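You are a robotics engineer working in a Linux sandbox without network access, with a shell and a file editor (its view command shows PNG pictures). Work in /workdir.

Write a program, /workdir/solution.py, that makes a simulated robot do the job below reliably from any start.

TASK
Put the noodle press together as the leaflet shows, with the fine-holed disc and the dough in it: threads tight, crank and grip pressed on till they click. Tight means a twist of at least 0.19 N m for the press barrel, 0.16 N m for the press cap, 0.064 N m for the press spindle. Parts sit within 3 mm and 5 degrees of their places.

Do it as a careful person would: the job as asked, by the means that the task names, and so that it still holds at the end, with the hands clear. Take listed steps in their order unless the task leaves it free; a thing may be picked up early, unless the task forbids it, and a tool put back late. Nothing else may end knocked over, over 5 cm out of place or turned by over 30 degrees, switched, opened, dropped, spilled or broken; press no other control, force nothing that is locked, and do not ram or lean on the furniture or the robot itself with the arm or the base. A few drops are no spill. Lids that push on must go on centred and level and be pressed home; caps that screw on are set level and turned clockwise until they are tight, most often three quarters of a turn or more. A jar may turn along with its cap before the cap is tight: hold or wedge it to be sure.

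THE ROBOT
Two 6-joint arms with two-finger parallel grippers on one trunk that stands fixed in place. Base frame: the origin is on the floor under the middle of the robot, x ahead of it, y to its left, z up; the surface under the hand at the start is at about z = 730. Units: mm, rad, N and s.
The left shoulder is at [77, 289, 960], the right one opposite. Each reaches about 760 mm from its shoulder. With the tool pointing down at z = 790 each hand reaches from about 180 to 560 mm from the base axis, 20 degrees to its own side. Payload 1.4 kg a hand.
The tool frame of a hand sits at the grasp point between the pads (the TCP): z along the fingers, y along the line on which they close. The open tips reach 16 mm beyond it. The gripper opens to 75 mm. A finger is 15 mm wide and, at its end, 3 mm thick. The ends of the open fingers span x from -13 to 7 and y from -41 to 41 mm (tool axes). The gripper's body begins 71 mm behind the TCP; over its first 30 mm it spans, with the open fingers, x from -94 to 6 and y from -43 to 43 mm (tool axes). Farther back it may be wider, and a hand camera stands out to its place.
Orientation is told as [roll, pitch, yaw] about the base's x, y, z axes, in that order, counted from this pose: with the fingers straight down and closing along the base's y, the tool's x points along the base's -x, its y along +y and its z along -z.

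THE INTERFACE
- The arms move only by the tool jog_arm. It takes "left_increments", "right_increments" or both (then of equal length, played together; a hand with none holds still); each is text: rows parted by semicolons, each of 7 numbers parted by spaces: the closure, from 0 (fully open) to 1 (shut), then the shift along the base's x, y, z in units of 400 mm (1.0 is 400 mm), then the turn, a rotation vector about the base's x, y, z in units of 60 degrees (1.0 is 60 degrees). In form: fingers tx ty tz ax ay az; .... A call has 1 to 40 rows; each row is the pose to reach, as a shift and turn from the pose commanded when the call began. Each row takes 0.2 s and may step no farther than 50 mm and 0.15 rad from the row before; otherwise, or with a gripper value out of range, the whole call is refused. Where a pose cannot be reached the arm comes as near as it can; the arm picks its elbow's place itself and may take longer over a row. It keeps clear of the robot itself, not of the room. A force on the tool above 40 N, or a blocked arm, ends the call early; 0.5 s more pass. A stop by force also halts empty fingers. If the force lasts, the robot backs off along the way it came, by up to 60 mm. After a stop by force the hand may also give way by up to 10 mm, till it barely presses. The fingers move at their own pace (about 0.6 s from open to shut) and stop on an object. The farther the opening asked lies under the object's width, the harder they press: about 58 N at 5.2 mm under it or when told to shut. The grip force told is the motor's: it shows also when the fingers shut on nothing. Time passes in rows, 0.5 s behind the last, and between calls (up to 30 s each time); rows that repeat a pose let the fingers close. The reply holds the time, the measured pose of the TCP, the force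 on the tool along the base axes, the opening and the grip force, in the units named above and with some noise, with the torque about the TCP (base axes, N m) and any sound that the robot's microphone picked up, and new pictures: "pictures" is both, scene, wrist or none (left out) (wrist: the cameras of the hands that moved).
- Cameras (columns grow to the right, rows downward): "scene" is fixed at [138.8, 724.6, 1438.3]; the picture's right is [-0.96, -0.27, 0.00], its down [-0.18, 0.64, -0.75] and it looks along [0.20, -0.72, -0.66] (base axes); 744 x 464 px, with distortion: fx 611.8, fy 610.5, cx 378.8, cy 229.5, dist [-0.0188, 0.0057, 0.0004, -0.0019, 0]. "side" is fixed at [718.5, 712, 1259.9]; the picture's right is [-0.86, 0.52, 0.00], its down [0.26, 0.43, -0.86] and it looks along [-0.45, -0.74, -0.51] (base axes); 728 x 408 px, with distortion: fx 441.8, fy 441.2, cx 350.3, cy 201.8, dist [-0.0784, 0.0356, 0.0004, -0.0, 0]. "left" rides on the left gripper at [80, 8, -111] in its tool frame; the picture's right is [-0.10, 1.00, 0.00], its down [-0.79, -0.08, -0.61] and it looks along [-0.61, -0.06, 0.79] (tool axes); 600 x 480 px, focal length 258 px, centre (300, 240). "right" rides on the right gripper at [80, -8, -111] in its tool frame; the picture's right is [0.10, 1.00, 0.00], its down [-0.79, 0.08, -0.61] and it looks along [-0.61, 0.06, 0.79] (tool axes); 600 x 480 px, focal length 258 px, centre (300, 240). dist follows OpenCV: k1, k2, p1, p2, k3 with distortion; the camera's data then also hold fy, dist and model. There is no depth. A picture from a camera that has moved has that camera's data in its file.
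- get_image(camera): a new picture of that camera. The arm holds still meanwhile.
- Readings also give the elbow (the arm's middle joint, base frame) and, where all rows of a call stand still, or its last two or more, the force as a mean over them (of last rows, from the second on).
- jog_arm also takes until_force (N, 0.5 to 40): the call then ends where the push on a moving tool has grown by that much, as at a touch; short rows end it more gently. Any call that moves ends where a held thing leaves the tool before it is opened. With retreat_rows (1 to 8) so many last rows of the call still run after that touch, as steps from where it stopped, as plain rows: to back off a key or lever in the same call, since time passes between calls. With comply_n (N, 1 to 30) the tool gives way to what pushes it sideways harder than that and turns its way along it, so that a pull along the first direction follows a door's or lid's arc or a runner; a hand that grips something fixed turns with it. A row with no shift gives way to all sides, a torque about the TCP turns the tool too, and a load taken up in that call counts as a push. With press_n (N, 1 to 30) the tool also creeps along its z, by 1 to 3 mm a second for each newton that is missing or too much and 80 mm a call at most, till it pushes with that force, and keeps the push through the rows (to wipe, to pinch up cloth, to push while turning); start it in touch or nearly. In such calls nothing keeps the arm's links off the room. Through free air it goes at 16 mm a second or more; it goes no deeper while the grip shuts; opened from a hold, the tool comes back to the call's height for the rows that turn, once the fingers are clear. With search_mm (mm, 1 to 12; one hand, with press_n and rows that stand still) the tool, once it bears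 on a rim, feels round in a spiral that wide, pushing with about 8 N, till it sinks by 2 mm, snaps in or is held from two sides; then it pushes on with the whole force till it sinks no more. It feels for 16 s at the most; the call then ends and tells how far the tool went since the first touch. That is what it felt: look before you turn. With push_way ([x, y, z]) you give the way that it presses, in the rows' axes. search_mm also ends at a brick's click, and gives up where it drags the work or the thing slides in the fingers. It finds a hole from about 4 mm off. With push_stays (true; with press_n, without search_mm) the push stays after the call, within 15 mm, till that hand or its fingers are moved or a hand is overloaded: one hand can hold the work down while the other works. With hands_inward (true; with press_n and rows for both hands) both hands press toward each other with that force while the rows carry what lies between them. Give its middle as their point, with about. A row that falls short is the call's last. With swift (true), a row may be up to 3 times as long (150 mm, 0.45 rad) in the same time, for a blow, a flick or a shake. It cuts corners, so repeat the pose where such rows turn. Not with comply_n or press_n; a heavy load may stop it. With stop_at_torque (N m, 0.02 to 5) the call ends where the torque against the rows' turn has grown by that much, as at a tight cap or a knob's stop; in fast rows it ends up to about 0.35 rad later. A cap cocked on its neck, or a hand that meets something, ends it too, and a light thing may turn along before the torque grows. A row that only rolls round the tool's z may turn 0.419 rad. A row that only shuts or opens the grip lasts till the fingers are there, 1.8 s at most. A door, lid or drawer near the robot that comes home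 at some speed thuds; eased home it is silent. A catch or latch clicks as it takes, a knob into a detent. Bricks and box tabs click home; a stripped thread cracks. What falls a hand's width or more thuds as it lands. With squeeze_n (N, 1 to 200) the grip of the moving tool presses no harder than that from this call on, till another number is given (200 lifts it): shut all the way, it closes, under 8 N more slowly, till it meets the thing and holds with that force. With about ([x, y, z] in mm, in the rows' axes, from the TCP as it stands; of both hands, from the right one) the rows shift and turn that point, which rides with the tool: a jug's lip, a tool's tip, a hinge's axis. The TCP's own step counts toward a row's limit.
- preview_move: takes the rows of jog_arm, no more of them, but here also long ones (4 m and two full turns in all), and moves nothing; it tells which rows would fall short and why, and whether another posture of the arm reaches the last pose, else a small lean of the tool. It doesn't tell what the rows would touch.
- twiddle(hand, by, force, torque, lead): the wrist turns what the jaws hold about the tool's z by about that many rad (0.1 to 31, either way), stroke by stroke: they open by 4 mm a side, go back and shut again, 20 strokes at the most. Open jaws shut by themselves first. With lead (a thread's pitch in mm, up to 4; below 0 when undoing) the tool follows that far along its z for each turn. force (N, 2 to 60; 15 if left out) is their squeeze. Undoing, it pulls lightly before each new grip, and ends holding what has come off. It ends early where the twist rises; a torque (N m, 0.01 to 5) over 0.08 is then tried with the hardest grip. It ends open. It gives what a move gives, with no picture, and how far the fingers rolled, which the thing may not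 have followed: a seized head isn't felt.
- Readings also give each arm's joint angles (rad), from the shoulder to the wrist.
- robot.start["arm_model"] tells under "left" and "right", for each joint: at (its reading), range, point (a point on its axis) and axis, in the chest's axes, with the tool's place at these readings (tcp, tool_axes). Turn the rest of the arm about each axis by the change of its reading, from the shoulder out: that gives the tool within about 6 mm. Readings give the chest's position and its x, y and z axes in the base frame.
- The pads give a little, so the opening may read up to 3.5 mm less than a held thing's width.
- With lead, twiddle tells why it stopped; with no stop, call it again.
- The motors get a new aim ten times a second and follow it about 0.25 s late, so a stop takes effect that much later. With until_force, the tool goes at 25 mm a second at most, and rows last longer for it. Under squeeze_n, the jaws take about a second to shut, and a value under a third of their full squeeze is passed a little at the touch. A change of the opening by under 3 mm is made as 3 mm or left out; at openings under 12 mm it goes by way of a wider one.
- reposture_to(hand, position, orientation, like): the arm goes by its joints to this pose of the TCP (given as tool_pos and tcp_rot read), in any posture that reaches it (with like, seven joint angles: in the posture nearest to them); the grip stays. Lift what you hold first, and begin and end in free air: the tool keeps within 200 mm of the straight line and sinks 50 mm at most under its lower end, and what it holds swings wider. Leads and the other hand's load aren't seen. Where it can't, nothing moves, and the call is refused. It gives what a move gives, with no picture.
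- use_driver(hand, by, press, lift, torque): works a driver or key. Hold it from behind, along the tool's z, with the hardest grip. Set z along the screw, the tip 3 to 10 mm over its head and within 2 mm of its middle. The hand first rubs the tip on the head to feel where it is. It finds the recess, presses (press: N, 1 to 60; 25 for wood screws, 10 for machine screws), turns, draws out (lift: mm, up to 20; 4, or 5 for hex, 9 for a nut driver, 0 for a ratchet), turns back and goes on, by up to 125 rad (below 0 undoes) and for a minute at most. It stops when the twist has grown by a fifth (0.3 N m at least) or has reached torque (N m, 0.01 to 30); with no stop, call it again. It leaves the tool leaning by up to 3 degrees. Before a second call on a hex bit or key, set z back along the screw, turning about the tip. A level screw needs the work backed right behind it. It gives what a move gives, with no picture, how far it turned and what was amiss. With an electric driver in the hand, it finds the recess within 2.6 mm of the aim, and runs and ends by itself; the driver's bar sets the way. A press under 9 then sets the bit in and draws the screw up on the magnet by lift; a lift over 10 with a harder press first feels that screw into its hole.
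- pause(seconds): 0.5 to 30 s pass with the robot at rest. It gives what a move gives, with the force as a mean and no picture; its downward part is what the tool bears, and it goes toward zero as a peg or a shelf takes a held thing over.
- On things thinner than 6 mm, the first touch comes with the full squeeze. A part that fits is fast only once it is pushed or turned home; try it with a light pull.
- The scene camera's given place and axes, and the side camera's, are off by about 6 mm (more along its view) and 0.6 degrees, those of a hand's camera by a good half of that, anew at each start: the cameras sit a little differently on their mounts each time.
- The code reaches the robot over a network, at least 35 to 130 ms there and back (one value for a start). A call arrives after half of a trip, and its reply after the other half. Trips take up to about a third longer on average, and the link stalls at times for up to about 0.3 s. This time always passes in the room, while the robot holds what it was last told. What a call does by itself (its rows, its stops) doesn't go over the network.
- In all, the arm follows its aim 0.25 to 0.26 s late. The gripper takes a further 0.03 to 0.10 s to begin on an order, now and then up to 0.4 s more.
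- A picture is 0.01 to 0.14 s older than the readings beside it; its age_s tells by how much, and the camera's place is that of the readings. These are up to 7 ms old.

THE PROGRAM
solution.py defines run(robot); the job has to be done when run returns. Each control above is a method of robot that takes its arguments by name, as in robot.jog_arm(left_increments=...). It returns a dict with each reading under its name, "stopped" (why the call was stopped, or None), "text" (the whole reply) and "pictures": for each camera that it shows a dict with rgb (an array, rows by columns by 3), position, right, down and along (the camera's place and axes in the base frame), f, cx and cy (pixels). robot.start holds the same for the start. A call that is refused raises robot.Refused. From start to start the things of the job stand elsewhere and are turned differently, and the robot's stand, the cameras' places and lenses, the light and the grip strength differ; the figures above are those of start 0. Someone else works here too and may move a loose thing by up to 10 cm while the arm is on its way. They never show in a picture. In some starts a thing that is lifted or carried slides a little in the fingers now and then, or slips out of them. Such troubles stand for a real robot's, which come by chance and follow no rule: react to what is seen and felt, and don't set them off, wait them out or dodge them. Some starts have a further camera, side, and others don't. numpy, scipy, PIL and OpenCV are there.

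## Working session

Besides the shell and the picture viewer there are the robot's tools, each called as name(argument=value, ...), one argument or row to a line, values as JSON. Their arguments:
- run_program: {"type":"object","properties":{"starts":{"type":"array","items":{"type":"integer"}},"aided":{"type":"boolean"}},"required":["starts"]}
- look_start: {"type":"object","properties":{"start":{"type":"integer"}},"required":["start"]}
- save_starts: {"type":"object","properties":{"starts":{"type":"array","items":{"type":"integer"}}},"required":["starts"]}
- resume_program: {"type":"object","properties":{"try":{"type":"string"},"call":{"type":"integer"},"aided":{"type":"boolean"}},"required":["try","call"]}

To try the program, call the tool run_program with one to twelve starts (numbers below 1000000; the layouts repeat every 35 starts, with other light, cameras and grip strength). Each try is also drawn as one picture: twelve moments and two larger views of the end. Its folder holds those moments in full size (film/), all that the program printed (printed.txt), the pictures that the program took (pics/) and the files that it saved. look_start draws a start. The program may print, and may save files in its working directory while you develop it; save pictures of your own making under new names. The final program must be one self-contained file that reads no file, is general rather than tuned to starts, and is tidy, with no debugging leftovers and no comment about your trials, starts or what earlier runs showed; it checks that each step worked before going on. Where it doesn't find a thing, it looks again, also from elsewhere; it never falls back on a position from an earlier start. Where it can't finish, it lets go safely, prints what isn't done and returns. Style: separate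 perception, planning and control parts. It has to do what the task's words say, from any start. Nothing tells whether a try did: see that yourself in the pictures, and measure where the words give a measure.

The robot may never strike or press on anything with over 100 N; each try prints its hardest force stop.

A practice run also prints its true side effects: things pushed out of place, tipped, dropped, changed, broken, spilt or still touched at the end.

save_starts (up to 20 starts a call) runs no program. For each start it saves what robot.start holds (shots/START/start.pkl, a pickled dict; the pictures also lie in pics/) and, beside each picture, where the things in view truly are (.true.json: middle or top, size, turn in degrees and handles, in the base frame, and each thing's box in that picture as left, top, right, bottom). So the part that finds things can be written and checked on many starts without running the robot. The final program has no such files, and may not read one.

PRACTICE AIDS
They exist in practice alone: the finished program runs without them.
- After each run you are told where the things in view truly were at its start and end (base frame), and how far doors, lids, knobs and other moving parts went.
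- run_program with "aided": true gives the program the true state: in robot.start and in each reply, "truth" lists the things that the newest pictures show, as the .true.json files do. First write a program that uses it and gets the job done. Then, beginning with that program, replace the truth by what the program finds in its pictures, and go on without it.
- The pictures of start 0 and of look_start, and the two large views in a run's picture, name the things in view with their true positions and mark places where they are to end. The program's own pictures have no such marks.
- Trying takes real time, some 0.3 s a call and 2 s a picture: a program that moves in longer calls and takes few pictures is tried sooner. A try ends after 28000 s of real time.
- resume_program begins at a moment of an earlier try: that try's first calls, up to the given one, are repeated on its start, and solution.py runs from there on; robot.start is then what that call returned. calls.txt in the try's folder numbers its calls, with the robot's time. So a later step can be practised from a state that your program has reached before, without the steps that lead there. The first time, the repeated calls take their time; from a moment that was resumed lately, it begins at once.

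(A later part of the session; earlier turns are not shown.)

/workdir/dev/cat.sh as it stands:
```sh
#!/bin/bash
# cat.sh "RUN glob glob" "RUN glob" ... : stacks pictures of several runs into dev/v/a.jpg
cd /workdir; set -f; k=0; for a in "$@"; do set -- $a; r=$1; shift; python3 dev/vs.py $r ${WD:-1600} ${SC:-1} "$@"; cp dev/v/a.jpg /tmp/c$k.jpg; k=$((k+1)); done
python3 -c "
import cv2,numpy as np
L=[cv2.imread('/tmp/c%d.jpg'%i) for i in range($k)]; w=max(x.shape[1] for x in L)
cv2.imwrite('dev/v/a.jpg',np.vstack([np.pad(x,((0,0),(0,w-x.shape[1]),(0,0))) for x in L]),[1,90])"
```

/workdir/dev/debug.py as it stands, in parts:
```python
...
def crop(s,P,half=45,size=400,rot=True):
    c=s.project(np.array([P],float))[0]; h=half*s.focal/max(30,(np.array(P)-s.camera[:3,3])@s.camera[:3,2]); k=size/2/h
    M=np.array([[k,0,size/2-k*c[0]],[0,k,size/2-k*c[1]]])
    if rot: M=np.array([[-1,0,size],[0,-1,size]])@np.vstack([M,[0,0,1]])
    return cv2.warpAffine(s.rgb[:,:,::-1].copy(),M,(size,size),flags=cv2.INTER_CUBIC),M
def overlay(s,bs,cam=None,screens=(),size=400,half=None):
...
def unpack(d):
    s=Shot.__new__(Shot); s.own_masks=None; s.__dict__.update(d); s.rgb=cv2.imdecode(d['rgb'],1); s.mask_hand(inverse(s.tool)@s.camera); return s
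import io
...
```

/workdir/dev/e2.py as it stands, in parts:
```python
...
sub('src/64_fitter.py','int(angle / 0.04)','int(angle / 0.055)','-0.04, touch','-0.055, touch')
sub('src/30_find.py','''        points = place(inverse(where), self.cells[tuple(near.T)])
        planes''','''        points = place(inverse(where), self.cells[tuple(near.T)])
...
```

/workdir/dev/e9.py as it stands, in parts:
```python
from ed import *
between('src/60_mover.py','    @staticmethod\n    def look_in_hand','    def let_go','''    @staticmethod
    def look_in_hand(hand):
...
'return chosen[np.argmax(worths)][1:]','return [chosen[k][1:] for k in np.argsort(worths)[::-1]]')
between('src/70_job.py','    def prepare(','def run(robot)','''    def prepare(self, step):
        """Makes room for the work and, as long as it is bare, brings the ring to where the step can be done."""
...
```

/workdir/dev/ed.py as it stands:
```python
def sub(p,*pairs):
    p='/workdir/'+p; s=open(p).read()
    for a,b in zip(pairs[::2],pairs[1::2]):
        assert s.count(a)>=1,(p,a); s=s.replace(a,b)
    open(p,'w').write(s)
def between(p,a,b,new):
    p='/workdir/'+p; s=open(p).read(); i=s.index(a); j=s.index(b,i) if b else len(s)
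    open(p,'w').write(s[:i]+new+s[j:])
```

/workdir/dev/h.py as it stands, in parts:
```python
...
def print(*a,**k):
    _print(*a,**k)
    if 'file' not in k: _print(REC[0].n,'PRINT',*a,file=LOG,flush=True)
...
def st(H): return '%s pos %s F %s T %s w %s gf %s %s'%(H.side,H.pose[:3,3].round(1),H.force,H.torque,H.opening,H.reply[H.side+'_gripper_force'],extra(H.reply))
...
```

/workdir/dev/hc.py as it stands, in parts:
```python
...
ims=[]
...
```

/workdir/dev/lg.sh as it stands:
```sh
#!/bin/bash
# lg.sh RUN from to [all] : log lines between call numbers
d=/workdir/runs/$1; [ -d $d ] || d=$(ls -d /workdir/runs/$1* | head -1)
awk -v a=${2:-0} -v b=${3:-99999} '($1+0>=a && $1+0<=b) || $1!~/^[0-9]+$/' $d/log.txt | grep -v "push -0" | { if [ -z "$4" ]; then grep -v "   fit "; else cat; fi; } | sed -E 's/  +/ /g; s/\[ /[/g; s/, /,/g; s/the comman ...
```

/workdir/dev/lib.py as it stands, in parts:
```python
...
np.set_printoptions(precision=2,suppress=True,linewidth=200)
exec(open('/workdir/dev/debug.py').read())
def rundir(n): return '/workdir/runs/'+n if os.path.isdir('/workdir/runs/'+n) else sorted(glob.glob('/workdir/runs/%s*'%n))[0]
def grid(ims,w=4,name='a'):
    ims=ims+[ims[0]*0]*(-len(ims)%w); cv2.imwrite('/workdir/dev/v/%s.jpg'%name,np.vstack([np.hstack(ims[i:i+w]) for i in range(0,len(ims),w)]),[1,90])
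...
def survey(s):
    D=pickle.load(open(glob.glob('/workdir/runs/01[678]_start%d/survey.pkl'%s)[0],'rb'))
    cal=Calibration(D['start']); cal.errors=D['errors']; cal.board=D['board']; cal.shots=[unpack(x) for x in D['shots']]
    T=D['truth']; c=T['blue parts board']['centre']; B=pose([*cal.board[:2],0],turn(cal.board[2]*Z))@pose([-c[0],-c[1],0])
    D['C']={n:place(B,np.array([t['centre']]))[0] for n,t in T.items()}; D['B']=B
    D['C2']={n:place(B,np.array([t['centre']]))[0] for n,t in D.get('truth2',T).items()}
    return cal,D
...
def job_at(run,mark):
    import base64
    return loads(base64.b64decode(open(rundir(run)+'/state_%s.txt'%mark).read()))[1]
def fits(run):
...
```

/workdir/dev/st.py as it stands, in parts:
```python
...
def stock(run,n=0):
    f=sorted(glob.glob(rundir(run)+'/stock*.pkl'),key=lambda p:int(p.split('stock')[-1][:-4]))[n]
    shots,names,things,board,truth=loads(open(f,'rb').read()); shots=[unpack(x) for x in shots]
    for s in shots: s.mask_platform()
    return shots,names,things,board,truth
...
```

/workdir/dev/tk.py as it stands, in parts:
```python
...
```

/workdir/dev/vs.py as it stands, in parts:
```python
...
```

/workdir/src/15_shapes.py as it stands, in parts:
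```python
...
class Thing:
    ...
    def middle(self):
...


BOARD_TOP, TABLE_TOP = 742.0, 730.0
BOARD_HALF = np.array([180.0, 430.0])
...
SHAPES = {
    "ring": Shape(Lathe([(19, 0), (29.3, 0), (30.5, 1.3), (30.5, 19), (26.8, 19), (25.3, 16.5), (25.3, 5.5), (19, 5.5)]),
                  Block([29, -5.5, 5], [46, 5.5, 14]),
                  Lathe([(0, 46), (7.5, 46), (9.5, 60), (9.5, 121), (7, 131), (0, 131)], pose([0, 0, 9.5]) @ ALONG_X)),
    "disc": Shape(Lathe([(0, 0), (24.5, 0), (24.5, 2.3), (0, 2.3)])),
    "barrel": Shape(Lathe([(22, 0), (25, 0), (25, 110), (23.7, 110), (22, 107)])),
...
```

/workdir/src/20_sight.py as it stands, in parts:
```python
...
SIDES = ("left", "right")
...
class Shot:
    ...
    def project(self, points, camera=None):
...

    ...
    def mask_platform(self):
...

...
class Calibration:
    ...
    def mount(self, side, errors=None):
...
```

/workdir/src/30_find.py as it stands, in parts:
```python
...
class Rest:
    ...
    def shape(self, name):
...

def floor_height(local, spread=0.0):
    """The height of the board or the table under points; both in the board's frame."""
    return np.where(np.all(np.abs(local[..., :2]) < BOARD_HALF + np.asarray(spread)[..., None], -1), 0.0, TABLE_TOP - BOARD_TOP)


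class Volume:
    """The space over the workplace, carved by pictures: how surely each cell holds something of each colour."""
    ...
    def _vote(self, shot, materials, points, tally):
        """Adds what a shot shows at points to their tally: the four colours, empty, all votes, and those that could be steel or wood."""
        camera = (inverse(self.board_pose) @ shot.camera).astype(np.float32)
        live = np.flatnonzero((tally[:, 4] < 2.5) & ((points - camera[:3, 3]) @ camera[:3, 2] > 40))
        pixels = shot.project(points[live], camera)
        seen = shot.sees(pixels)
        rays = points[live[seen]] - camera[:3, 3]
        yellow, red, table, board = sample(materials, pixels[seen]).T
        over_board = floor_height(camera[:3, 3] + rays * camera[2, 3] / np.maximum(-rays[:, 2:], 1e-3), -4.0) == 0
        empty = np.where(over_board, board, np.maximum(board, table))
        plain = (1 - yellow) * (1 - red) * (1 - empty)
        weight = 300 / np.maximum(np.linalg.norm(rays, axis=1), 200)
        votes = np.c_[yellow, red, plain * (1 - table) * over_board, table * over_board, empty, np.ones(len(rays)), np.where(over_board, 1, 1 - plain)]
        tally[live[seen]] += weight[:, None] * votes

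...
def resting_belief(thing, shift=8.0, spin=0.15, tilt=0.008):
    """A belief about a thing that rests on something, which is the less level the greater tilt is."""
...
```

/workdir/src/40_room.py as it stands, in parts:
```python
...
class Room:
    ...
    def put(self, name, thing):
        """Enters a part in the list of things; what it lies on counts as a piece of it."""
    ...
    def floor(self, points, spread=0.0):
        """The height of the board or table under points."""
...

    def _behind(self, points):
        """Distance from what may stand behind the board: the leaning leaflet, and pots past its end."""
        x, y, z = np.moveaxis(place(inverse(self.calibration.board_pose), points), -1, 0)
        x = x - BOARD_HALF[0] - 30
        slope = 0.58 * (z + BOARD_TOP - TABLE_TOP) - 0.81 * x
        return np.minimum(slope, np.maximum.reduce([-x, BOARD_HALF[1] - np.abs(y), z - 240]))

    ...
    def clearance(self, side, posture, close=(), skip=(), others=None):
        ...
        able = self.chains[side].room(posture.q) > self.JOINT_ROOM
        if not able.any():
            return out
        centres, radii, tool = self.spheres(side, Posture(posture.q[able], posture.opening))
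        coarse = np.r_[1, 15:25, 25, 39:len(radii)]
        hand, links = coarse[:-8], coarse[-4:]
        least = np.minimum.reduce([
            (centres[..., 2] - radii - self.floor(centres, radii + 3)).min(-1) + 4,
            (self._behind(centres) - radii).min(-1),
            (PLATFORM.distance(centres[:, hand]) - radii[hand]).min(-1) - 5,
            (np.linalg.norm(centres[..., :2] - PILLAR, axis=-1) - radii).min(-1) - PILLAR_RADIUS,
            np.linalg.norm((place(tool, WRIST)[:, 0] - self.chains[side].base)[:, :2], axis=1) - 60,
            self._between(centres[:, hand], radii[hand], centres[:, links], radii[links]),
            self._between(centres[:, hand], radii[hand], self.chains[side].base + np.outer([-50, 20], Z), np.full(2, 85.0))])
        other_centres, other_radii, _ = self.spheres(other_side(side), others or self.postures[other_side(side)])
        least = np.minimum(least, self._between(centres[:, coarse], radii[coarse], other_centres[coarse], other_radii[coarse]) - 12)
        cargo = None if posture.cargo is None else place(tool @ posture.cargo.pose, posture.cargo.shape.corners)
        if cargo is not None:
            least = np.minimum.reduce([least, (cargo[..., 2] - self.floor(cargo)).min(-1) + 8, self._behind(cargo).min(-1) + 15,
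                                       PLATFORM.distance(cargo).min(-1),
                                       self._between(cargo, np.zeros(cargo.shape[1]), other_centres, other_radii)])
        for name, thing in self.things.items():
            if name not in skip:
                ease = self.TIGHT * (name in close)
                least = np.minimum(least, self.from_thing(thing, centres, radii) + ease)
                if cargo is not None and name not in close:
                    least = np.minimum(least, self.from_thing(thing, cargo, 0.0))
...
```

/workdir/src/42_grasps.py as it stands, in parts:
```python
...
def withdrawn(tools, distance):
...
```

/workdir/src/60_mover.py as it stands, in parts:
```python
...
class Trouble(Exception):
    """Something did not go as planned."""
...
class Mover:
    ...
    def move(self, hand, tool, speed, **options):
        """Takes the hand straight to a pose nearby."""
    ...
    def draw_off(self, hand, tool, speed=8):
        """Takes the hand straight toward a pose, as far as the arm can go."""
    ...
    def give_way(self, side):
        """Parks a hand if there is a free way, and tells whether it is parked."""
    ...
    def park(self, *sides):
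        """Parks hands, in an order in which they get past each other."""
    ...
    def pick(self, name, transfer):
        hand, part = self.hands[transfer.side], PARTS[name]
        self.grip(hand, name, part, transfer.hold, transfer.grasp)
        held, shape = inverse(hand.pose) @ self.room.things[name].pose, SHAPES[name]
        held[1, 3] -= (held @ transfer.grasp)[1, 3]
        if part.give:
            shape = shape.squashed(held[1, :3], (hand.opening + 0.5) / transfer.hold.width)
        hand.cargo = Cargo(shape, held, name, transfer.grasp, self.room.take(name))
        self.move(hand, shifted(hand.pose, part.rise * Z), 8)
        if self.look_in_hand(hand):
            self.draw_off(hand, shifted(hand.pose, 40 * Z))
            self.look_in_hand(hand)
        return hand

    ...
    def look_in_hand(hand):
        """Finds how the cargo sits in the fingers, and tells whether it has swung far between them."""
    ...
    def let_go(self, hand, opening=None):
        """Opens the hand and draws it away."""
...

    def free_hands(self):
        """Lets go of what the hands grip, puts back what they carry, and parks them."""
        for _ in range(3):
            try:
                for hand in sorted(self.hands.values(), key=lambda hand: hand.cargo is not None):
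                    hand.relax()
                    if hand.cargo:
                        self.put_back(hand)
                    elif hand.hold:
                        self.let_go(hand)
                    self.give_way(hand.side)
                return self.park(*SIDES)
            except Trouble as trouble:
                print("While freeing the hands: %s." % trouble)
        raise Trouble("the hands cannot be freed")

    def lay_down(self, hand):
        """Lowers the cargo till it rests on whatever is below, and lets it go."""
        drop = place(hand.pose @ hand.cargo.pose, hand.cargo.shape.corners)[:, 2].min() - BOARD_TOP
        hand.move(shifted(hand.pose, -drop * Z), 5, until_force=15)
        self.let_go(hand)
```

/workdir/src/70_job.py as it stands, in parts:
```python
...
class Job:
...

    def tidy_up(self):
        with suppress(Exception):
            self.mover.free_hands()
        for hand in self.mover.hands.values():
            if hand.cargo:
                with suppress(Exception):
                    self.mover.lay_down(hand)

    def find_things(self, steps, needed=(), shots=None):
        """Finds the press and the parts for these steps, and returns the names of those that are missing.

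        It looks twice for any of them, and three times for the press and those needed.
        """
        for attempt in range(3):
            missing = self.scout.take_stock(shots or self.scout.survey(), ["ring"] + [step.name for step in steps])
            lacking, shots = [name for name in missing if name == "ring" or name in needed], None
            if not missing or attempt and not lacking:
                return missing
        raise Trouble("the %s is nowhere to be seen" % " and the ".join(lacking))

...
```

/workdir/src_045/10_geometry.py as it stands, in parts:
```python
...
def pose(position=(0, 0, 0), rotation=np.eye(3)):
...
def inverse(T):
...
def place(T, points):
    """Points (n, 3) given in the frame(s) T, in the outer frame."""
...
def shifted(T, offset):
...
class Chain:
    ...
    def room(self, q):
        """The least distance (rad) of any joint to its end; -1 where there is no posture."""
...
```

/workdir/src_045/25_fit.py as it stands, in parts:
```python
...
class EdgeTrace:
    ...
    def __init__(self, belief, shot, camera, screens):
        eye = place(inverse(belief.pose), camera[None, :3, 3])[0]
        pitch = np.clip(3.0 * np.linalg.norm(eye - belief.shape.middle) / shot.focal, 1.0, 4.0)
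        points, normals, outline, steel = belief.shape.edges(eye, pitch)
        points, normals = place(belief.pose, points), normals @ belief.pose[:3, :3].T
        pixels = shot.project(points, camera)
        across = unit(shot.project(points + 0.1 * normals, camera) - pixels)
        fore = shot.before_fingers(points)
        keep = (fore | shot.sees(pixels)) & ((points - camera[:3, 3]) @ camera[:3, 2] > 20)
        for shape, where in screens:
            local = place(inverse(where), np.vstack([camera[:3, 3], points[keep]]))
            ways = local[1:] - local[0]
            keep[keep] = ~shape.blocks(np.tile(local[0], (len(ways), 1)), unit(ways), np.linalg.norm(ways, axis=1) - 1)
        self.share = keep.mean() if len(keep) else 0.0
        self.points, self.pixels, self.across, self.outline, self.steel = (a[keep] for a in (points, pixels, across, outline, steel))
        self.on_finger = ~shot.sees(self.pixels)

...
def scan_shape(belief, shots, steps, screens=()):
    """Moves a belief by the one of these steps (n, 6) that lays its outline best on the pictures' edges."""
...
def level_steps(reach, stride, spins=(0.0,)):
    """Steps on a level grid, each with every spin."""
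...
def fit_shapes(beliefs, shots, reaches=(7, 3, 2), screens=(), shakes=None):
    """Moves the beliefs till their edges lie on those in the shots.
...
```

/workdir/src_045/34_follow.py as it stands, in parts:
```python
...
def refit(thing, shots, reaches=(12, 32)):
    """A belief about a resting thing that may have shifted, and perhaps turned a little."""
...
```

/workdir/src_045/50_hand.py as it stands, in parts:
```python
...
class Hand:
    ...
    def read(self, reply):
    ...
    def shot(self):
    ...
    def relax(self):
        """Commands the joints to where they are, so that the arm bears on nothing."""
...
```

```bash
cd /workdir; dev/lg.sh 045_start727 213 225 all; dev/lg.sh 045_start727 269 282 all; python3 dev/tk.py 045_start727 dough 0 340 | cut -c1-150;  awk '/^--- (216|217|218|219|220|221|222|223|224|276|277) /{p=1;print;next} /^--- /{p=0} p' runs/045_start727/texts.txt | grep -E "^(---|left_tool|left_ft|left_grip_w|stopped|left_tcp)" | cut -c1-170 | paste - - - - - | cut -c1-330; ls runs/045_start727/v2[12]* runs/045_start727/v27*; dev/cat.sh "045_start727 v214* v216* v271* v278*"
```

```text
214 fit dough [8.9 1.8 -3.9] [0.3 5.5 -1.4] m 0.70 s 1.00
214 plan dough [('left',-45,70,6,[473,-24,742],1),('right',20,70,6,[342,-214,851],1)]
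216 fit dough [4.4 0.2 -0.1] [0. -0.5 1.4] m 0.72 s 1.00
221 PRINT Trouble with the dough: the left hand was stopped (stopped in row 2 (left hand): the force on the tool passed its limit at 40 N (the readings are from after the stop); ).
224 PRINT While freeing the hands: there is no free way for the left hand.
269 stock missing {'spare disc 0': ([377,180,748],1.64),'spare disc 2': ([383,8,747],1.64),'piston': ([482,241,749],1.58),'cap': ([631,-520,756],1.56),'spindle': ([583,-444,799],1.55),'grip'
269 plan dough [('left',-50,71,9,[467,150,742],1),('left',45,70,6,[342,-214,851],1)]
271 fit dough [12.6 4.2 -3.4] [0. -0. 1.] m 0.50 s 1.00
271 fit dough [13.7 4. -3.7] [0. -0.1 1. ] m 0.53 s 1.00
278 fit dough [2.6 0.1 1.5] [-0.3 -3.3 -0.4] m 0.34 s 0.95
278 fit dough [4.6 0. 4.6] [-0.2 8.4 -0.3] m 0.58 s 0.94
278 fit dough [3.7 -0.2 5.7] [-0.2 8.3 -0.5] m 0.57 s 0.94
278 picked left pos [663.7 44.3 765. ] F [-3.5 0.9 -1.7] T [0. -0.03 0.02] w 31.9 gf 6.7 dough [687,26,756] y-92 t100 [723,789]
278 PRINT Trouble with the dough: there is no free way for the left hand.
281 PRINT While freeing the hands: there is no free way for the left hand.
0 sta [690, 6, 755] y-92 t82 l[275, 25, 963] w75 r[200, -524, 999] w75
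219 jog [689, 10, 754] y-90 t84 l[682, -4, 784] w45 r[223, -396, 982] w75
224 jog [690, 11, 759] y-92 t88 l[668, 2, 768] w33 r[223, -395, 982] w75
225 jog [690, 13, 750] y-90 t90 l[671, 0, 780] w57 r[223, -395, 982] w75
274 jog [691, 17, 750] y-92 t90 l[684, 6, 797] w52 r[224, -397, 983] w75
277 jog [687, 26, 756] y-92 t100 l[666, 17, 783] w32 r[224, -397, 983] w75
281 jog [678, 30, 757] y-93 t101 l[658, 20, 781] w32 r[224, -397, 983] w75
282 jog [679, 37, 757] y-89 t101 l[657, 21, 784] w52 r[224, -397, 983] w75
283 jog [681, -1, 756] y117 t100 l[644, 17, 842] w52 r[224, -397, 983] w75
333 jog [674, 5, 766] y126 t103 l[647, 0, 794] w35 r[223, -396, 986] w75
335 jog [476, 103, 828] y27 t176 l[466, 86, 860] w35 r[223, -397, 986] w75
337 jog [475, 106, 788] y26 t174 l[463, 88, 819] w35 r[223, -396, 986] w75
338 jog [478, 110, 783] y26 t180 l[464, 89, 820] w57 r[223, -396, 986] w75
--- 216 get_image {'camera': 'left'}	--- 217 jog_arm {'left_increments': '2 rows, last 0.240000 0.063140 0.015311 -0.041167 -0.021873 -0.006386 0.053860', 'pictures': 'none'}	left_tool_pos: [656.7, 3.8, 782.3]	left_tcp_rot: [-0.052, -0.88, -0.016]	left_ft_force: [-7.4, 4.9, 1.4]
left_grip_width: 57.0	--- 218 jog_arm {'left_increments': '4 rows, last 0.240000 0.040144 -0.009390 -0.029884 0.006791 -0.001186 -0.027541', 'pictures': 'none'}	left_tool_pos: [683.8, -4.4, 791.0]	left_tcp_rot: [-0.087, -0.93, 0.005]	left_ft_force: [-4.1, 1.9, 2.3]
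left_grip_width: 57.0	--- 219 jog_arm {'left_increments': '3 rows, last 0.400000 0.000000 0.000000 0.000000 0.000000 0.000000 0.000000', 'pictures': 'none', 'squeeze_n': 200.0}	left_tool_pos: [681.5, -4.1, 784.4]	left_tcp_rot: [-0.084, -0.923, -0.003]	left_ft_force: [-12.8, 6.4, 2.4]
left_grip_width: 45.1	--- 220 jog_arm {'left_increments': '6 rows, last 1.000000 0.000000 0.000000 0.000000 0.000000 0.000000 0.000000', 'pictures': 'none', 'squeeze_n': 4.5}	left_tool_pos: [669.4, 2.1, 758.4]	left_tcp_rot: [-0.035, -0.865, -0.044]	left_ft_force: [-30.2, 16.7, 5.5]
left_grip_width: 33.2	--- 221 jog_arm {'left_increments': '4 rows, last 1.000000 0.011720 -0.006505 0.129291 -0.015132 -0.027265 0.000000', 'pictures': 'none'}	left_tool_pos: [663.6, 4.5, 741.6]	left_tcp_rot: [-0.012, -0.836, -0.061]	left_ft_force: [6.2, -2.8, -0.5]
left_grip_width: 32.9	stopped in row 2 (left hand): the force on the tool passed its limit at 40 N (the readings are from after the stop); the commanded pose is now the measured one	--- 222 jog_arm {'right_increments': '3 rows, last 0.000000 0.002896 0.003534 0.000274 -0.002970 -0.018496 0.012841', 'pictures': 'none'}	left_tool_
left_ft_force: [4.3, -2.6, 1.7]	left_grip_width: 32.9	--- 223 jog_arm {'left_increments': '3 rows, last 1.000000 0.000000 0.000000 0.000000 0.000000 -0.000000 0.000000', 'pictures': 'none'}	left_tool_pos: [669.9, 0.8, 759.1]	left_tcp_rot: [-0.037, -0.867, -0.044]
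left_ft_force: [4.5, -3.0, 1.6]	left_grip_width: 32.9	--- 224 jog_arm {'left_increments': '2 rows, last 1.000000 0.012113 -0.006830 0.093862 -0.013919 -0.024685 0.000000', 'pictures': 'none'}	left_tool_pos: [667.8, 2.0, 767.9]	left_tcp_rot: [-0.03, -0.857, -0.048]
left_ft_force: [-1.7, 0.5, -3.3]	left_grip_width: 32.9	--- 276 jog_arm {'left_increments': '6 rows, last 1.000000 0.000000 0.000000 0.000000 0.000000 0.000000 0.000000', 'pictures': 'none', 'squeeze_n': 4.5}	left_tool_pos: [671.8, 12.6, 764.1]	left_tcp_rot: [-0.36, -0.709, 0.267]
left_ft_force: [3.4, -2.2, 0.8]	left_grip_width: 35.9	--- 277 jog_arm {'left_increments': '4 rows, last 1.000000 0.011677 -0.005397 0.129113 -0.013061 -0.028260 -0.000000', 'pictures': 'none'}	left_tool_pos: [666.2, 17.1, 783.1]	left_tcp_rot: [-0.335, -0.69, 0.255]
left_ft_force: [-3.5, 0.9, -1.7]	left_grip_width: 31.9			
runs/045_start727/v212_barrel_ring.jpg
runs/045_start727/v212_ring.jpg
runs/045_start727/v214_dough.jpg
runs/045_start727/v216_dough.jpg
runs/045_start727/v271_dough.jpg
runs/045_start727/v278_dough.jpg
```

View /workdir/dev/v/a.jpg

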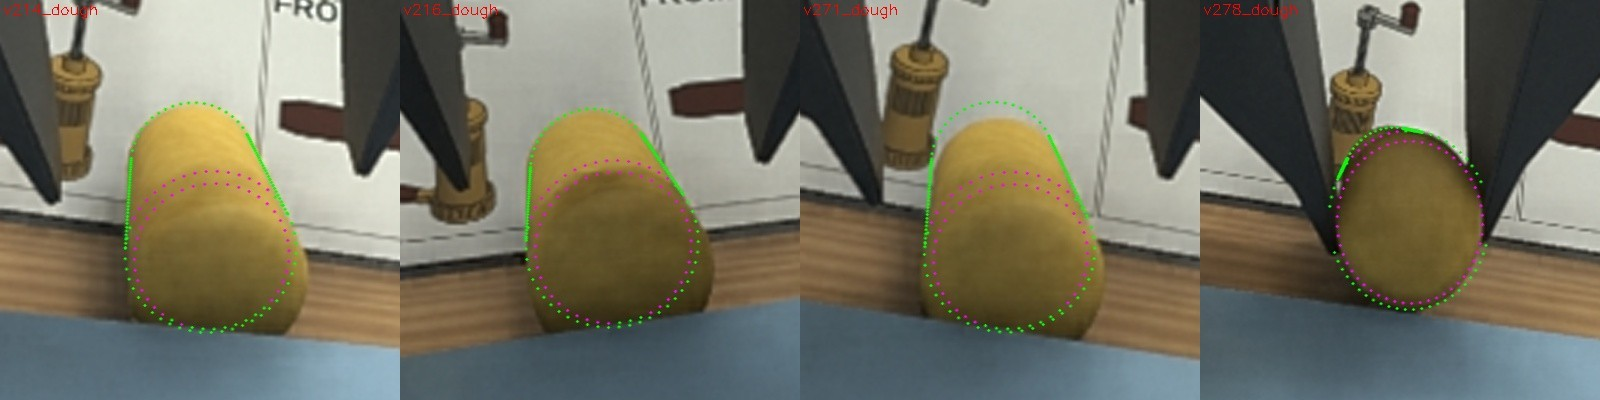

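```bash
cd /workdir; awk '/^--- (215|217|218|219|220|221|273|274|275|276|330|331|332) /{p=1;printf "%s ",$2;next} /^--- /{p=0} p' runs/045_start727/texts.txt | grep -E "left_joint angles|out of reach" | cut -c1-170; sed -n 60,94p src/20_sight.py; grep -n -A14 "def locate" src/20_sight.py; grep -n "locate\|def shift_ranges" src/*.py; grep -n -B2 -A10 "def room" src/10_geometry.py; grep -n "self.low\|self.high" src/*.py
```

```text
left_joint angles: [0.541, 1.143, 0.0, 0.981, 0.188, 1.899, 0.312]
left_joint angles: [0.522, 1.292, 0.0, 0.761, 0.258, 1.904, 0.333]
left_joint angles: [0.511, 1.497, 0.0, 0.344, 0.408, 1.895, 0.316]
left_joint angles: [0.511, 1.478, 0.0, 0.407, 0.372, 1.89, 0.314]
left_joint angles: [0.511, 1.478, 0.0, 0.468, 0.372, 1.888, 0.312]
left_joint angles: [0.513, 1.517, 0.0, 0.438, 0.4, 1.888, 0.314]
left_joint angles: [0.442, 1.257, 0.0, 0.787, 0.298, 1.693, 0.527]
left_joint angles: [0.44, 1.433, 0.0, 0.426, 0.433, 1.696, 0.522]
left_joint angles: [0.44, 1.456, 0.0, 0.431, 0.45, 1.7, 0.522]
left_joint angles: [0.438, 1.482, 0.0, 0.407, 0.48, 1.698, 0.52]
left_joint angles: [0.499, 1.264, 0.0, 0.831, 0.218, 1.815, 0.593]
left_joint angles: [0.501, 1.269, 0.0, 0.813, 0.236, 1.82, 0.593]
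left_joint angles: [0.499, 1.272, 0.0, 0.805, 0.241, 1.819, 0.588]

    def project(self, points, camera=None):
        camera = self.camera if camera is None else camera
        local = (points - camera[:3, 3]) @ camera[:3, :3]
        return self.centre + self.focal * local[..., :2] / np.maximum(local[..., 2:], 1.0)

    def correct(self, motion):
        self.tool, self.camera = motion @ self.tool, motion @ self.camera

    def local_rays(self, pixels):
        return unit(np.concatenate([(pixels - self.centre) / self.focal, np.ones(pixels.shape[:-1] + (1,))], -1))

    def on_plane(self, pixels, height):
        """Where the rays of these pixels meet a level plane."""
        rays = self.local_rays(pixels) @ self.camera[:3, :3].T
        return self.camera[:3, 3] + rays * (height - self.camera[2, 3]) / np.minimum(rays[..., 2:], -1e-3)

    def sees(self, pixels):
        """Whether these pixels lie in the picture and clear of the hand."""
        return sample(self.free, pixels) > 0

    def before_fingers(self, points):
        """Whether these points lie in the picture between the jaws or in front of them."""
        x, y, _ = place(inverse(self.tool), points).T
        return ((np.abs(y) < self.opening / 2 + 1.5) | (x > 9)) & (sample(self.frame, self.project(points)) > 0)

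    def _uncovered(self, pieces, camera):
        """The pixels that lie well outside these convex pieces."""
        covered = np.zeros(self.rgb.shape[:2], np.uint8)
        for piece in pieces:
            cv2.fillConvexPoly(covered, cv2.convexHull(np.rint(self.project(piece, camera)).astype(np.int32)), 1)
        return 1 - cv2.dilate(covered, np.ones((7, 7), np.uint8))

    def mask_hand(self, mount):
        """Marks the pixels that the palm and the picture's margin leave (frame), and the fingers too (free)."""
214:    def locate(self, shot):
215-        true = shot.q + self.bend(shot.side, shot.q, shot.lean) + shot.slack
216-        shot.tool = self.chains[shot.side].fk(true)
217-        shot.camera = shot.tool @ self.mount(shot.side)
218-
219-    def add(self, shot):
220-        shot.find_border()
221-        self.shots.append(shot)
222-
223-    def measure_fingers(self, side):
224-        """Finds the open fingers' edges in the mean of the side's pictures."""
225-        shots = [s for s in self.shots if s.side == side and s.opening > FULL_OPENING - 1]
226-        grey = cv2.GaussianBlur(np.mean([s.rgb.mean(2) for s in shots], 0).astype(np.float32), (0, 0), 0.6)
227-        errors = self.errors[side]
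228-        for reach in (14, 8, 4, 3):
src/20_sight.py:209:    def shift_ranges(self):
src/20_sight.py:214:    def locate(self, shot):
src/20_sight.py:343:                self.locate(shot)
src/50_hand.py:61:        self.calibration.locate(shot)
197-        return self.zero + np.stack([t1, t2, t3, in_range(3, pitch - t2 - t3), t5, t6], -1)
198-
199:    def room(self, q):
200-        """The least distance (rad) of any joint to its end; -1 where there is no posture."""
201-        return np.nan_to_num(np.minimum(q - self.low, self.high - q).min(-1), nan=-1.0)
src/10_geometry.py:124:        self.low, self.high = np.array(model["range"])[self.MOVING].T
src/10_geometry.py:174:            middle = (self.low[j] + self.high[j]) / 2 - self.zero[j]
src/10_geometry.py:201:        return np.nan_to_num(np.minimum(q - self.low, self.high - q).min(-1), nan=-1.0)
src/15_shapes.py:70:        self.low, self.high, self.at = np.array(low, float), np.array(high, float), at
src/15_shapes.py:73:        over = np.maximum(self.low - points, points - self.high)
src/15_shapes.py:77:        return np.array([np.where(pick, self.high, self.low) for pick in np.ndindex(2, 2, 2)])
src/15_shapes.py:82:            length = self.high[axis] - self.low[axis]
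src/15_shapes.py:85:                if corner[axis] == self.low[axis]:
```

```bash
cd /workdir/dev; sed -n 44,59p ../src/20_sight.py; sed -n 178,208p ../src/20_sight.py; cat > e.py <<'E'
from ed import *
sub('src/20_sight.py','''    def _uncovered(self''','''    def past_board(self, points):
        """Whether the board leaves these points in sight; it can hide those that lie low beside it."""
        eye, points = np.split(place(inverse(self.board), np.vstack([self.camera[:3, 3], points])), [1])
        crossings = eye + (points - eye) * eye[0, 2] / np.maximum(eye[0, 2] - points[:, 2:], 1e-3)
        return (points[:, 2] > 0) | over_board(points) | ~over_board(crossings, 4.0)

    def _uncovered(self''','''        shot.camera = shot.tool @ self.mount(shot.side)
''','''        shot.camera, shot.board = shot.tool @ self.mount(shot.side), self.board_pose
''')
sub('src/25_fit.py','''@ camera[:3, 2] > 20)
''','''@ camera[:3, 2] > 20) & shot.past_board(points)
''')
sub('src/30_find.py','''def floor_height(local, spread=0.0):
    """The height of the board or the table under points; both in the board's frame."""
    return np.where(np.all(np.abs(local[..., :2]) < BOARD_HALF + np.asarray(spread)[..., None], -1), 0.0, TABLE_TOP - BOARD_TOP)


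''','',
'''        over_board = floor_height(camera[:3, 3] + rays * camera[2, 3] / np.maximum(-rays[:, 2:], 1e-3), -4.0) == 0
        empty = np.where(over_board, board,''','''        on_blue = over_board(camera[:3, 3] + rays * camera[2, 3] / np.maximum(-rays[:, 2:], 1e-3), -4.0)
        empty = np.where(on_blue, board,''',
'''plain * (1 - table) * over_board, table * over_board, empty, np.ones(len(rays)), np.where(over_board, 1, 1 - plain)]''',
'''plain * (1 - table) * on_blue, table * on_blue, empty, np.ones(len(rays)), np.where(on_blue, 1, 1 - plain)]''')
open('/workdir/src/15_shapes.py','a').write('''

def over_board(local, spread=0.0):
    """Whether points in the board's frame lie within its borders, which are taken wider by spread."""
    return np.all(np.abs(local[..., :2]) < BOARD_HALF + np.asarray(spread)[..., None], -1)


def floor_height(local, spread=0.0):
    """The height of the board or the table under points; both in the board's frame."""
    return np.where(over_board(local, spread), 0.0, TABLE_TOP - BOARD_TOP)
''')
s=open('/workdir/src/60_mover.py').read(); i=s.index('    def free_hands(self')
s=s[:i]+'''    def lay_down(self, hand):
        """Lowers the cargo till it rests on whatever is below, and lets it go."""
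        cargo = hand.cargo
        points = place(hand.pose @ cargo.pose, cargo.shape.corners)
        hand.move(shifted(hand.pose, (self.room.floor(points) - points[:, 2]).max() * Z), 5, until_force=15)
        self.room.put(cargo.name, Thing(SHAPES[cargo.name], hand.pose @ cargo.pose))
        self.let_go(hand)

    def free_hands(self):
        """Lets go of what the hands grip, puts back what they carry or else lays it down, and parks them."""
        for unload in (self.put_back, self.put_back, self.lay_down):
            try:
                for hand in sorted(self.hands.values(), key=lambda hand: hand.cargo is not None):
                    hand.relax()
                    if hand.cargo:
                        unload(hand)
                    elif hand.hold:
                        self.let_go(hand)
                    self.give_way(hand.side)
                return self.park(*SIDES)
            except Trouble as trouble:
                print("While freeing the hands: %s." % trouble)
        raise Trouble("the hands cannot be freed")
'''
open('/workdir/src/60_mover.py','w').write(s)
between('src/70_job.py','    def tidy_up(self','    def find_things(self','''    def tidy_up(self):
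        try:
            self.mover.free_hands()
        except Exception as trouble:
            print("While letting go: %s." % trouble)

''')
sub('src/60_mover.py','''        self.move(hand, shifted(hand.pose, part.rise * Z), 8)
        if self.look_in_hand(hand):
''','''        self.move(hand, shifted(hand.pose, part.rise * Z), 8)
        if self.room.behind(place(hand.pose @ held, shape.corners)).min() < -20:
            self.draw_off(hand, withdrawn(hand.pose, self.planner.STAND_OFF))
        if self.look_in_hand(hand):
''')
sub('src/40_room.py','def _behind(','def behind(','(self._behind(centres)','(self.behind(centres)','self._behind(cargo)','self.behind(cargo)')
sub('dev/debug.py',"s.own_masks=None; s.__dict__","s.own_masks=None; s.board=pose([0,0,-999]); s.__dict__")
sub('dev/st.py',"for s in shots: s.mask_platform()","for s in shots: s.mask_platform(); s.board=board")
sub('dev/lib.py',"    T=D['truth']; c=","    for s in cal.shots: s.board=cal.board_pose\n    T=D['truth']; c=")
E
python3 e.py; cat > c6.py <<'E'
from lib import *
J=job_at('045_start727','dough'); B=J.room.calibration.board_pose; ims=[]
for f in fits('045_start727'):
    if f['n'] in (214,216,271,328) and f['label']=='dough':
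        s=unpack(f['shots'][0]); P,spread,pivot,step=f['pre'][0]; b=f['bs'][0]
        P0=b.pivot@b.offset
        for board in (pose([0,0,-999]),B):
            s.board=board; th=Thing(b.shape,P0); th.tilted=spread[3]>0.01; r=refit(th,[s])
            print(f['n'],th.middle.round(),place(r.pose,b.shape.middle[None]).round(1),r.pose[:3,2].round(2),'%.2f'%r.match,th.tilted,f['truth']['dough roll']['centre']); ims.append(overlay(s,[r],size=300))
grid(ims,4)
E
OMP_NUM_THREADS=1 python3 c6.py
```

```text
    """Where between its neighbours the peak at index lies, along the last axis."""
    index = np.clip(index, 1, values.shape[-1] - 2)
    a, b, c = (np.take_along_axis(values, (index + k)[..., None], -1)[..., 0] for k in (-1, 0, 1))
    return index + np.clip(0.5 * (a - c) / (a - 2 * b + c - 1e-9), -1, 1)


class Shot:
    """A picture of a hand camera, with the state of its arm."""

    def __init__(self, side, picture, q, lean, opening):
        self.side, self.q, self.lean, self.opening = side, q, lean, opening
        self.rgb = picture["rgb"]
        self.focal, self.centre = picture["f"], np.array([picture["cx"], picture["cy"]])
        self.slack = np.zeros(6)
        self.tool = self.camera = self.frame = self.free = self.own_masks = None
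        self.border = np.zeros((0, 4))
    EXPECTED = np.r_[np.zeros(6), np.array([0, 1, 1, 4, 4, 0, -2.8, -1, -0.3, -1.4, -1.7, -0.7]) * 1e-3, np.zeros(6)]
    SPREAD = np.r_[np.full(6, 0.03), np.array([0.1, 1.5, 3, 6, 8, 0.1] + [1.0] * 6) * 1e-3, [3.0] * 3, [0.005] * 3]
    SLACK = 0.002

    def __init__(self, start):
        self.chains = {side: Chain(start, side) for side in SIDES}
        self.errors = {side: self.EXPECTED.copy() for side in SIDES}
        self.seats, self.finger_pixels = {}, {}
        for side in SIDES:
            view = start["pictures"][side]
            axes = Rotation.from_matrix(np.array([view["right"], view["down"], view["along"]]).T).as_matrix()
            self.seats[side] = inverse(read_pose(start, side)) @ pose(view["position"], axes)
        self.board = None
        self.shots = []

    @property
    def board_pose(self):
        return pose([self.board[0], self.board[1], BOARD_TOP], turn(self.board[2] * Z))

    def mount(self, side, errors=None):
        seat = (self.errors[side] if errors is None else errors)[18:]
        return pose(self.seats[side][:3, 3] + seat[:3], turn(seat[3:]) @ self.seats[side][:3, :3])

    def _terms(self, side, q, lean):
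        gravity = self.chains[side].gravity(q)
        return np.stack(np.broadcast_arrays(np.ones(6), gravity, lean), -2)

    def bend(self, side, q, lean=0.0):
        """True joint angles less the motors' readings q."""
        return np.sum(self._terms(side, q, lean) * self.errors[side][:18].reshape(3, 6), -2)

214 [694.  27. 755.] [[702.7  28.6 751.2]] [-1.    0.05 -0.03] 0.70 True [690.0, 6.0, 754.0]
214 [694.  27. 755.] [[710.   28.7 752.7]] [-1.    0.03 -0.09] 0.57 True [690.0, 6.0, 754.0]
216 [703.  29. 751.] [[707.1  28.9 751. ]] [-1.    0.03 -0.04] 0.72 True [690.0, 6.0, 754.0]
216 [703.  29. 751.] [[702.9  28.9 750.7]] [-1.    0.03 -0.06] 0.83 True [690.0, 6.0, 754.0]
271 [694.  33. 751.] [[706.9  37.6 747.2]] [-1.   -0.06  0.  ] 0.50 False [690.0, 13.0, 750.0]
271 [694.  33. 751.] [[690.1  35.9 746.3]] [-1.   -0.04  0.01] 0.63 False [690.0, 13.0, 750.0]
271 [694.  33. 751.] [[706.9  37.6 747.2]] [-1.   -0.06  0.  ] 0.50 False [690.0, 13.0, 750.0]
271 [694.  33. 751.] [[690.1  35.9 746.3]] [-1.   -0.04  0.01] 0.63 False [690.0, 13.0, 750.0]
328 [687.  19. 755.] [[684.3  21.  751.7]] [-0.98 -0.07  0.2 ] 0.81 True [681.0, -1.0, 756.0]
328 [687.  19. 755.] [[684.3  21.  751.7]] [-0.98 -0.07  0.2 ] 0.81 True [681.0, -1.0, 756.0]
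```

View /workdir/dev/v/a.jpg

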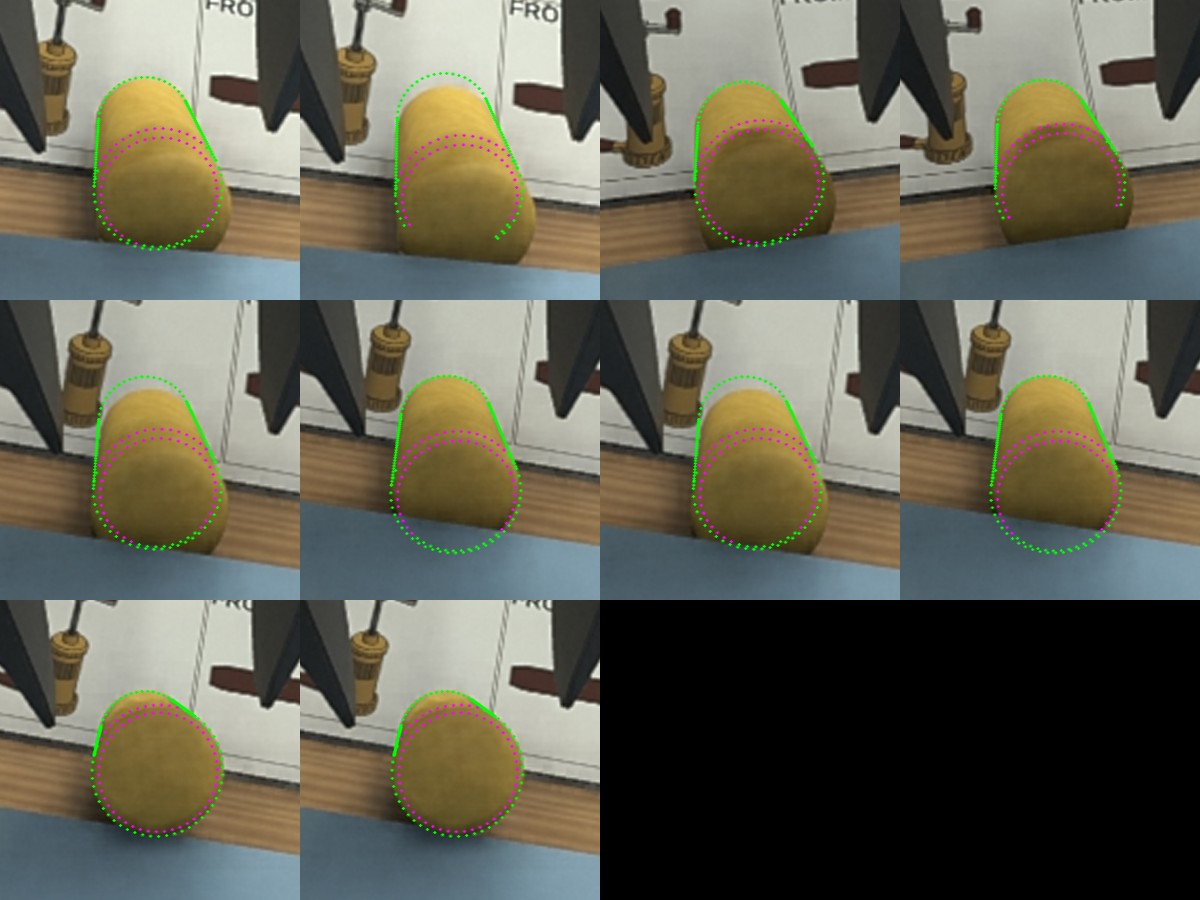

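```bash
cd /workdir/dev; cat > c6.py <<'E'
from lib import *
def refit2(thing, shots, reaches=(12, 32)):
    tilt = 0.05 if thing.tilted else 0.008
    best = None
    for reach in reaches:
      for rise in ((0,-4,4) if thing.tilted else (0,)):
        belief = resting_belief(Thing(thing.shape,shifted(thing.pose,rise*Z)), reach / 2, tilt=tilt)
        scan_shape(belief, shots, level_steps(reach, 1.5, (-0.08, -0.04, 0, 0.04, 0.08)))
        fit_shapes([belief], shots, (5, 3, 2), shakes=0.7 * (len(shots) > 1))
        print('      ',reach,rise,place(belief.pose,thing.shape.middle[None]).round(),'%.2f'%belief.match)
        if best is None or belief.match > best.match + 0.03:
            best = belief
      if best.match > 0.65:
            break
    return best
J=job_at('045_start727','dough'); B=J.room.calibration.board_pose; ims=[]; print(J.room.calibration.board)
for f in fits('045_start727'):
    if f['n'] in (214,216) and f['label']=='dough':
        s=unpack(f['shots'][0]); P,spread,pivot,step=f['pre'][0]; b=f['bs'][0]
        P0=b.pivot@b.offset; print(f['truth']['blue parts board']['centre'])
        for board in (pose([0,0,-999]),B):
            s.board=board; th=Thing(b.shape,P0); th.tilted=spread[3]>0.01; r=refit2(th,[s])
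            print(f['n'],th.middle.round(),place(r.pose,b.shape.middle[None]).round(1),r.pose[:3,2].round(2),'%.2f'%r.match,th.tilted,f['truth']['dough roll']['centre']); im=overlay(s,[r],size=400)
            _,M=crop(s,place(r.pose,b.shape.middle[None])[0],np.linalg.norm(b.shape.corners-b.shape.middle,axis=1).max()*1.1+8,400)
            for p in s.project(place(B,np.array([[180,y,0] for y in range(-200,200,3)])))@M[:,:2].T+M[:,2]: cv2.circle(im,(int(p[0]),int(p[1])),1,(0,0,255),-1)
            ims.append(im)
grid(ims,4)
E
OMP_NUM_THREADS=1 python3 c6.py
```

```text
[ 480.27 -157.24    0.04]
[469.0, -170.0, 753.0]
       12 0 [[703.  29. 751.]] 0.70
       12 -4 [[704.  28. 750.]] 0.69
       12 4 [[696.  30. 759.]] 0.35
214 [694.  27. 755.] [[702.7  28.6 751.2]] [-1.    0.05 -0.03] 0.70 True [690.0, 6.0, 754.0]
       12 0 [[710.  29. 753.]] 0.57
       12 -4 [[692.  29. 750.]] 0.76
       12 4 [[689.  30. 759.]] 0.32
214 [694.  27. 755.] [[692.   28.9 750.4]] [-1.    0.03 -0.09] 0.76 True [690.0, 6.0, 754.0]
[469.0, -170.0, 753.0]
       12 0 [[707.  29. 751.]] 0.72
       12 -4 [[708.  29. 750.]] 0.72
       12 4 [[705.  29. 752.]] 0.71
216 [703.  29. 751.] [[707.1  28.9 751. ]] [-1.    0.03 -0.04] 0.72 True [690.0, 6.0, 754.0]
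       12 0 [[703.  29. 751.]] 0.83
       12 -4 [[695.  29. 750.]] 0.83
       12 4 [[709.  29. 751.]] 0.75
216 [703.  29. 751.] [[702.9  28.9 750.7]] [-1.    0.03 -0.06] 0.83 True [690.0, 6.0, 754.0]
```

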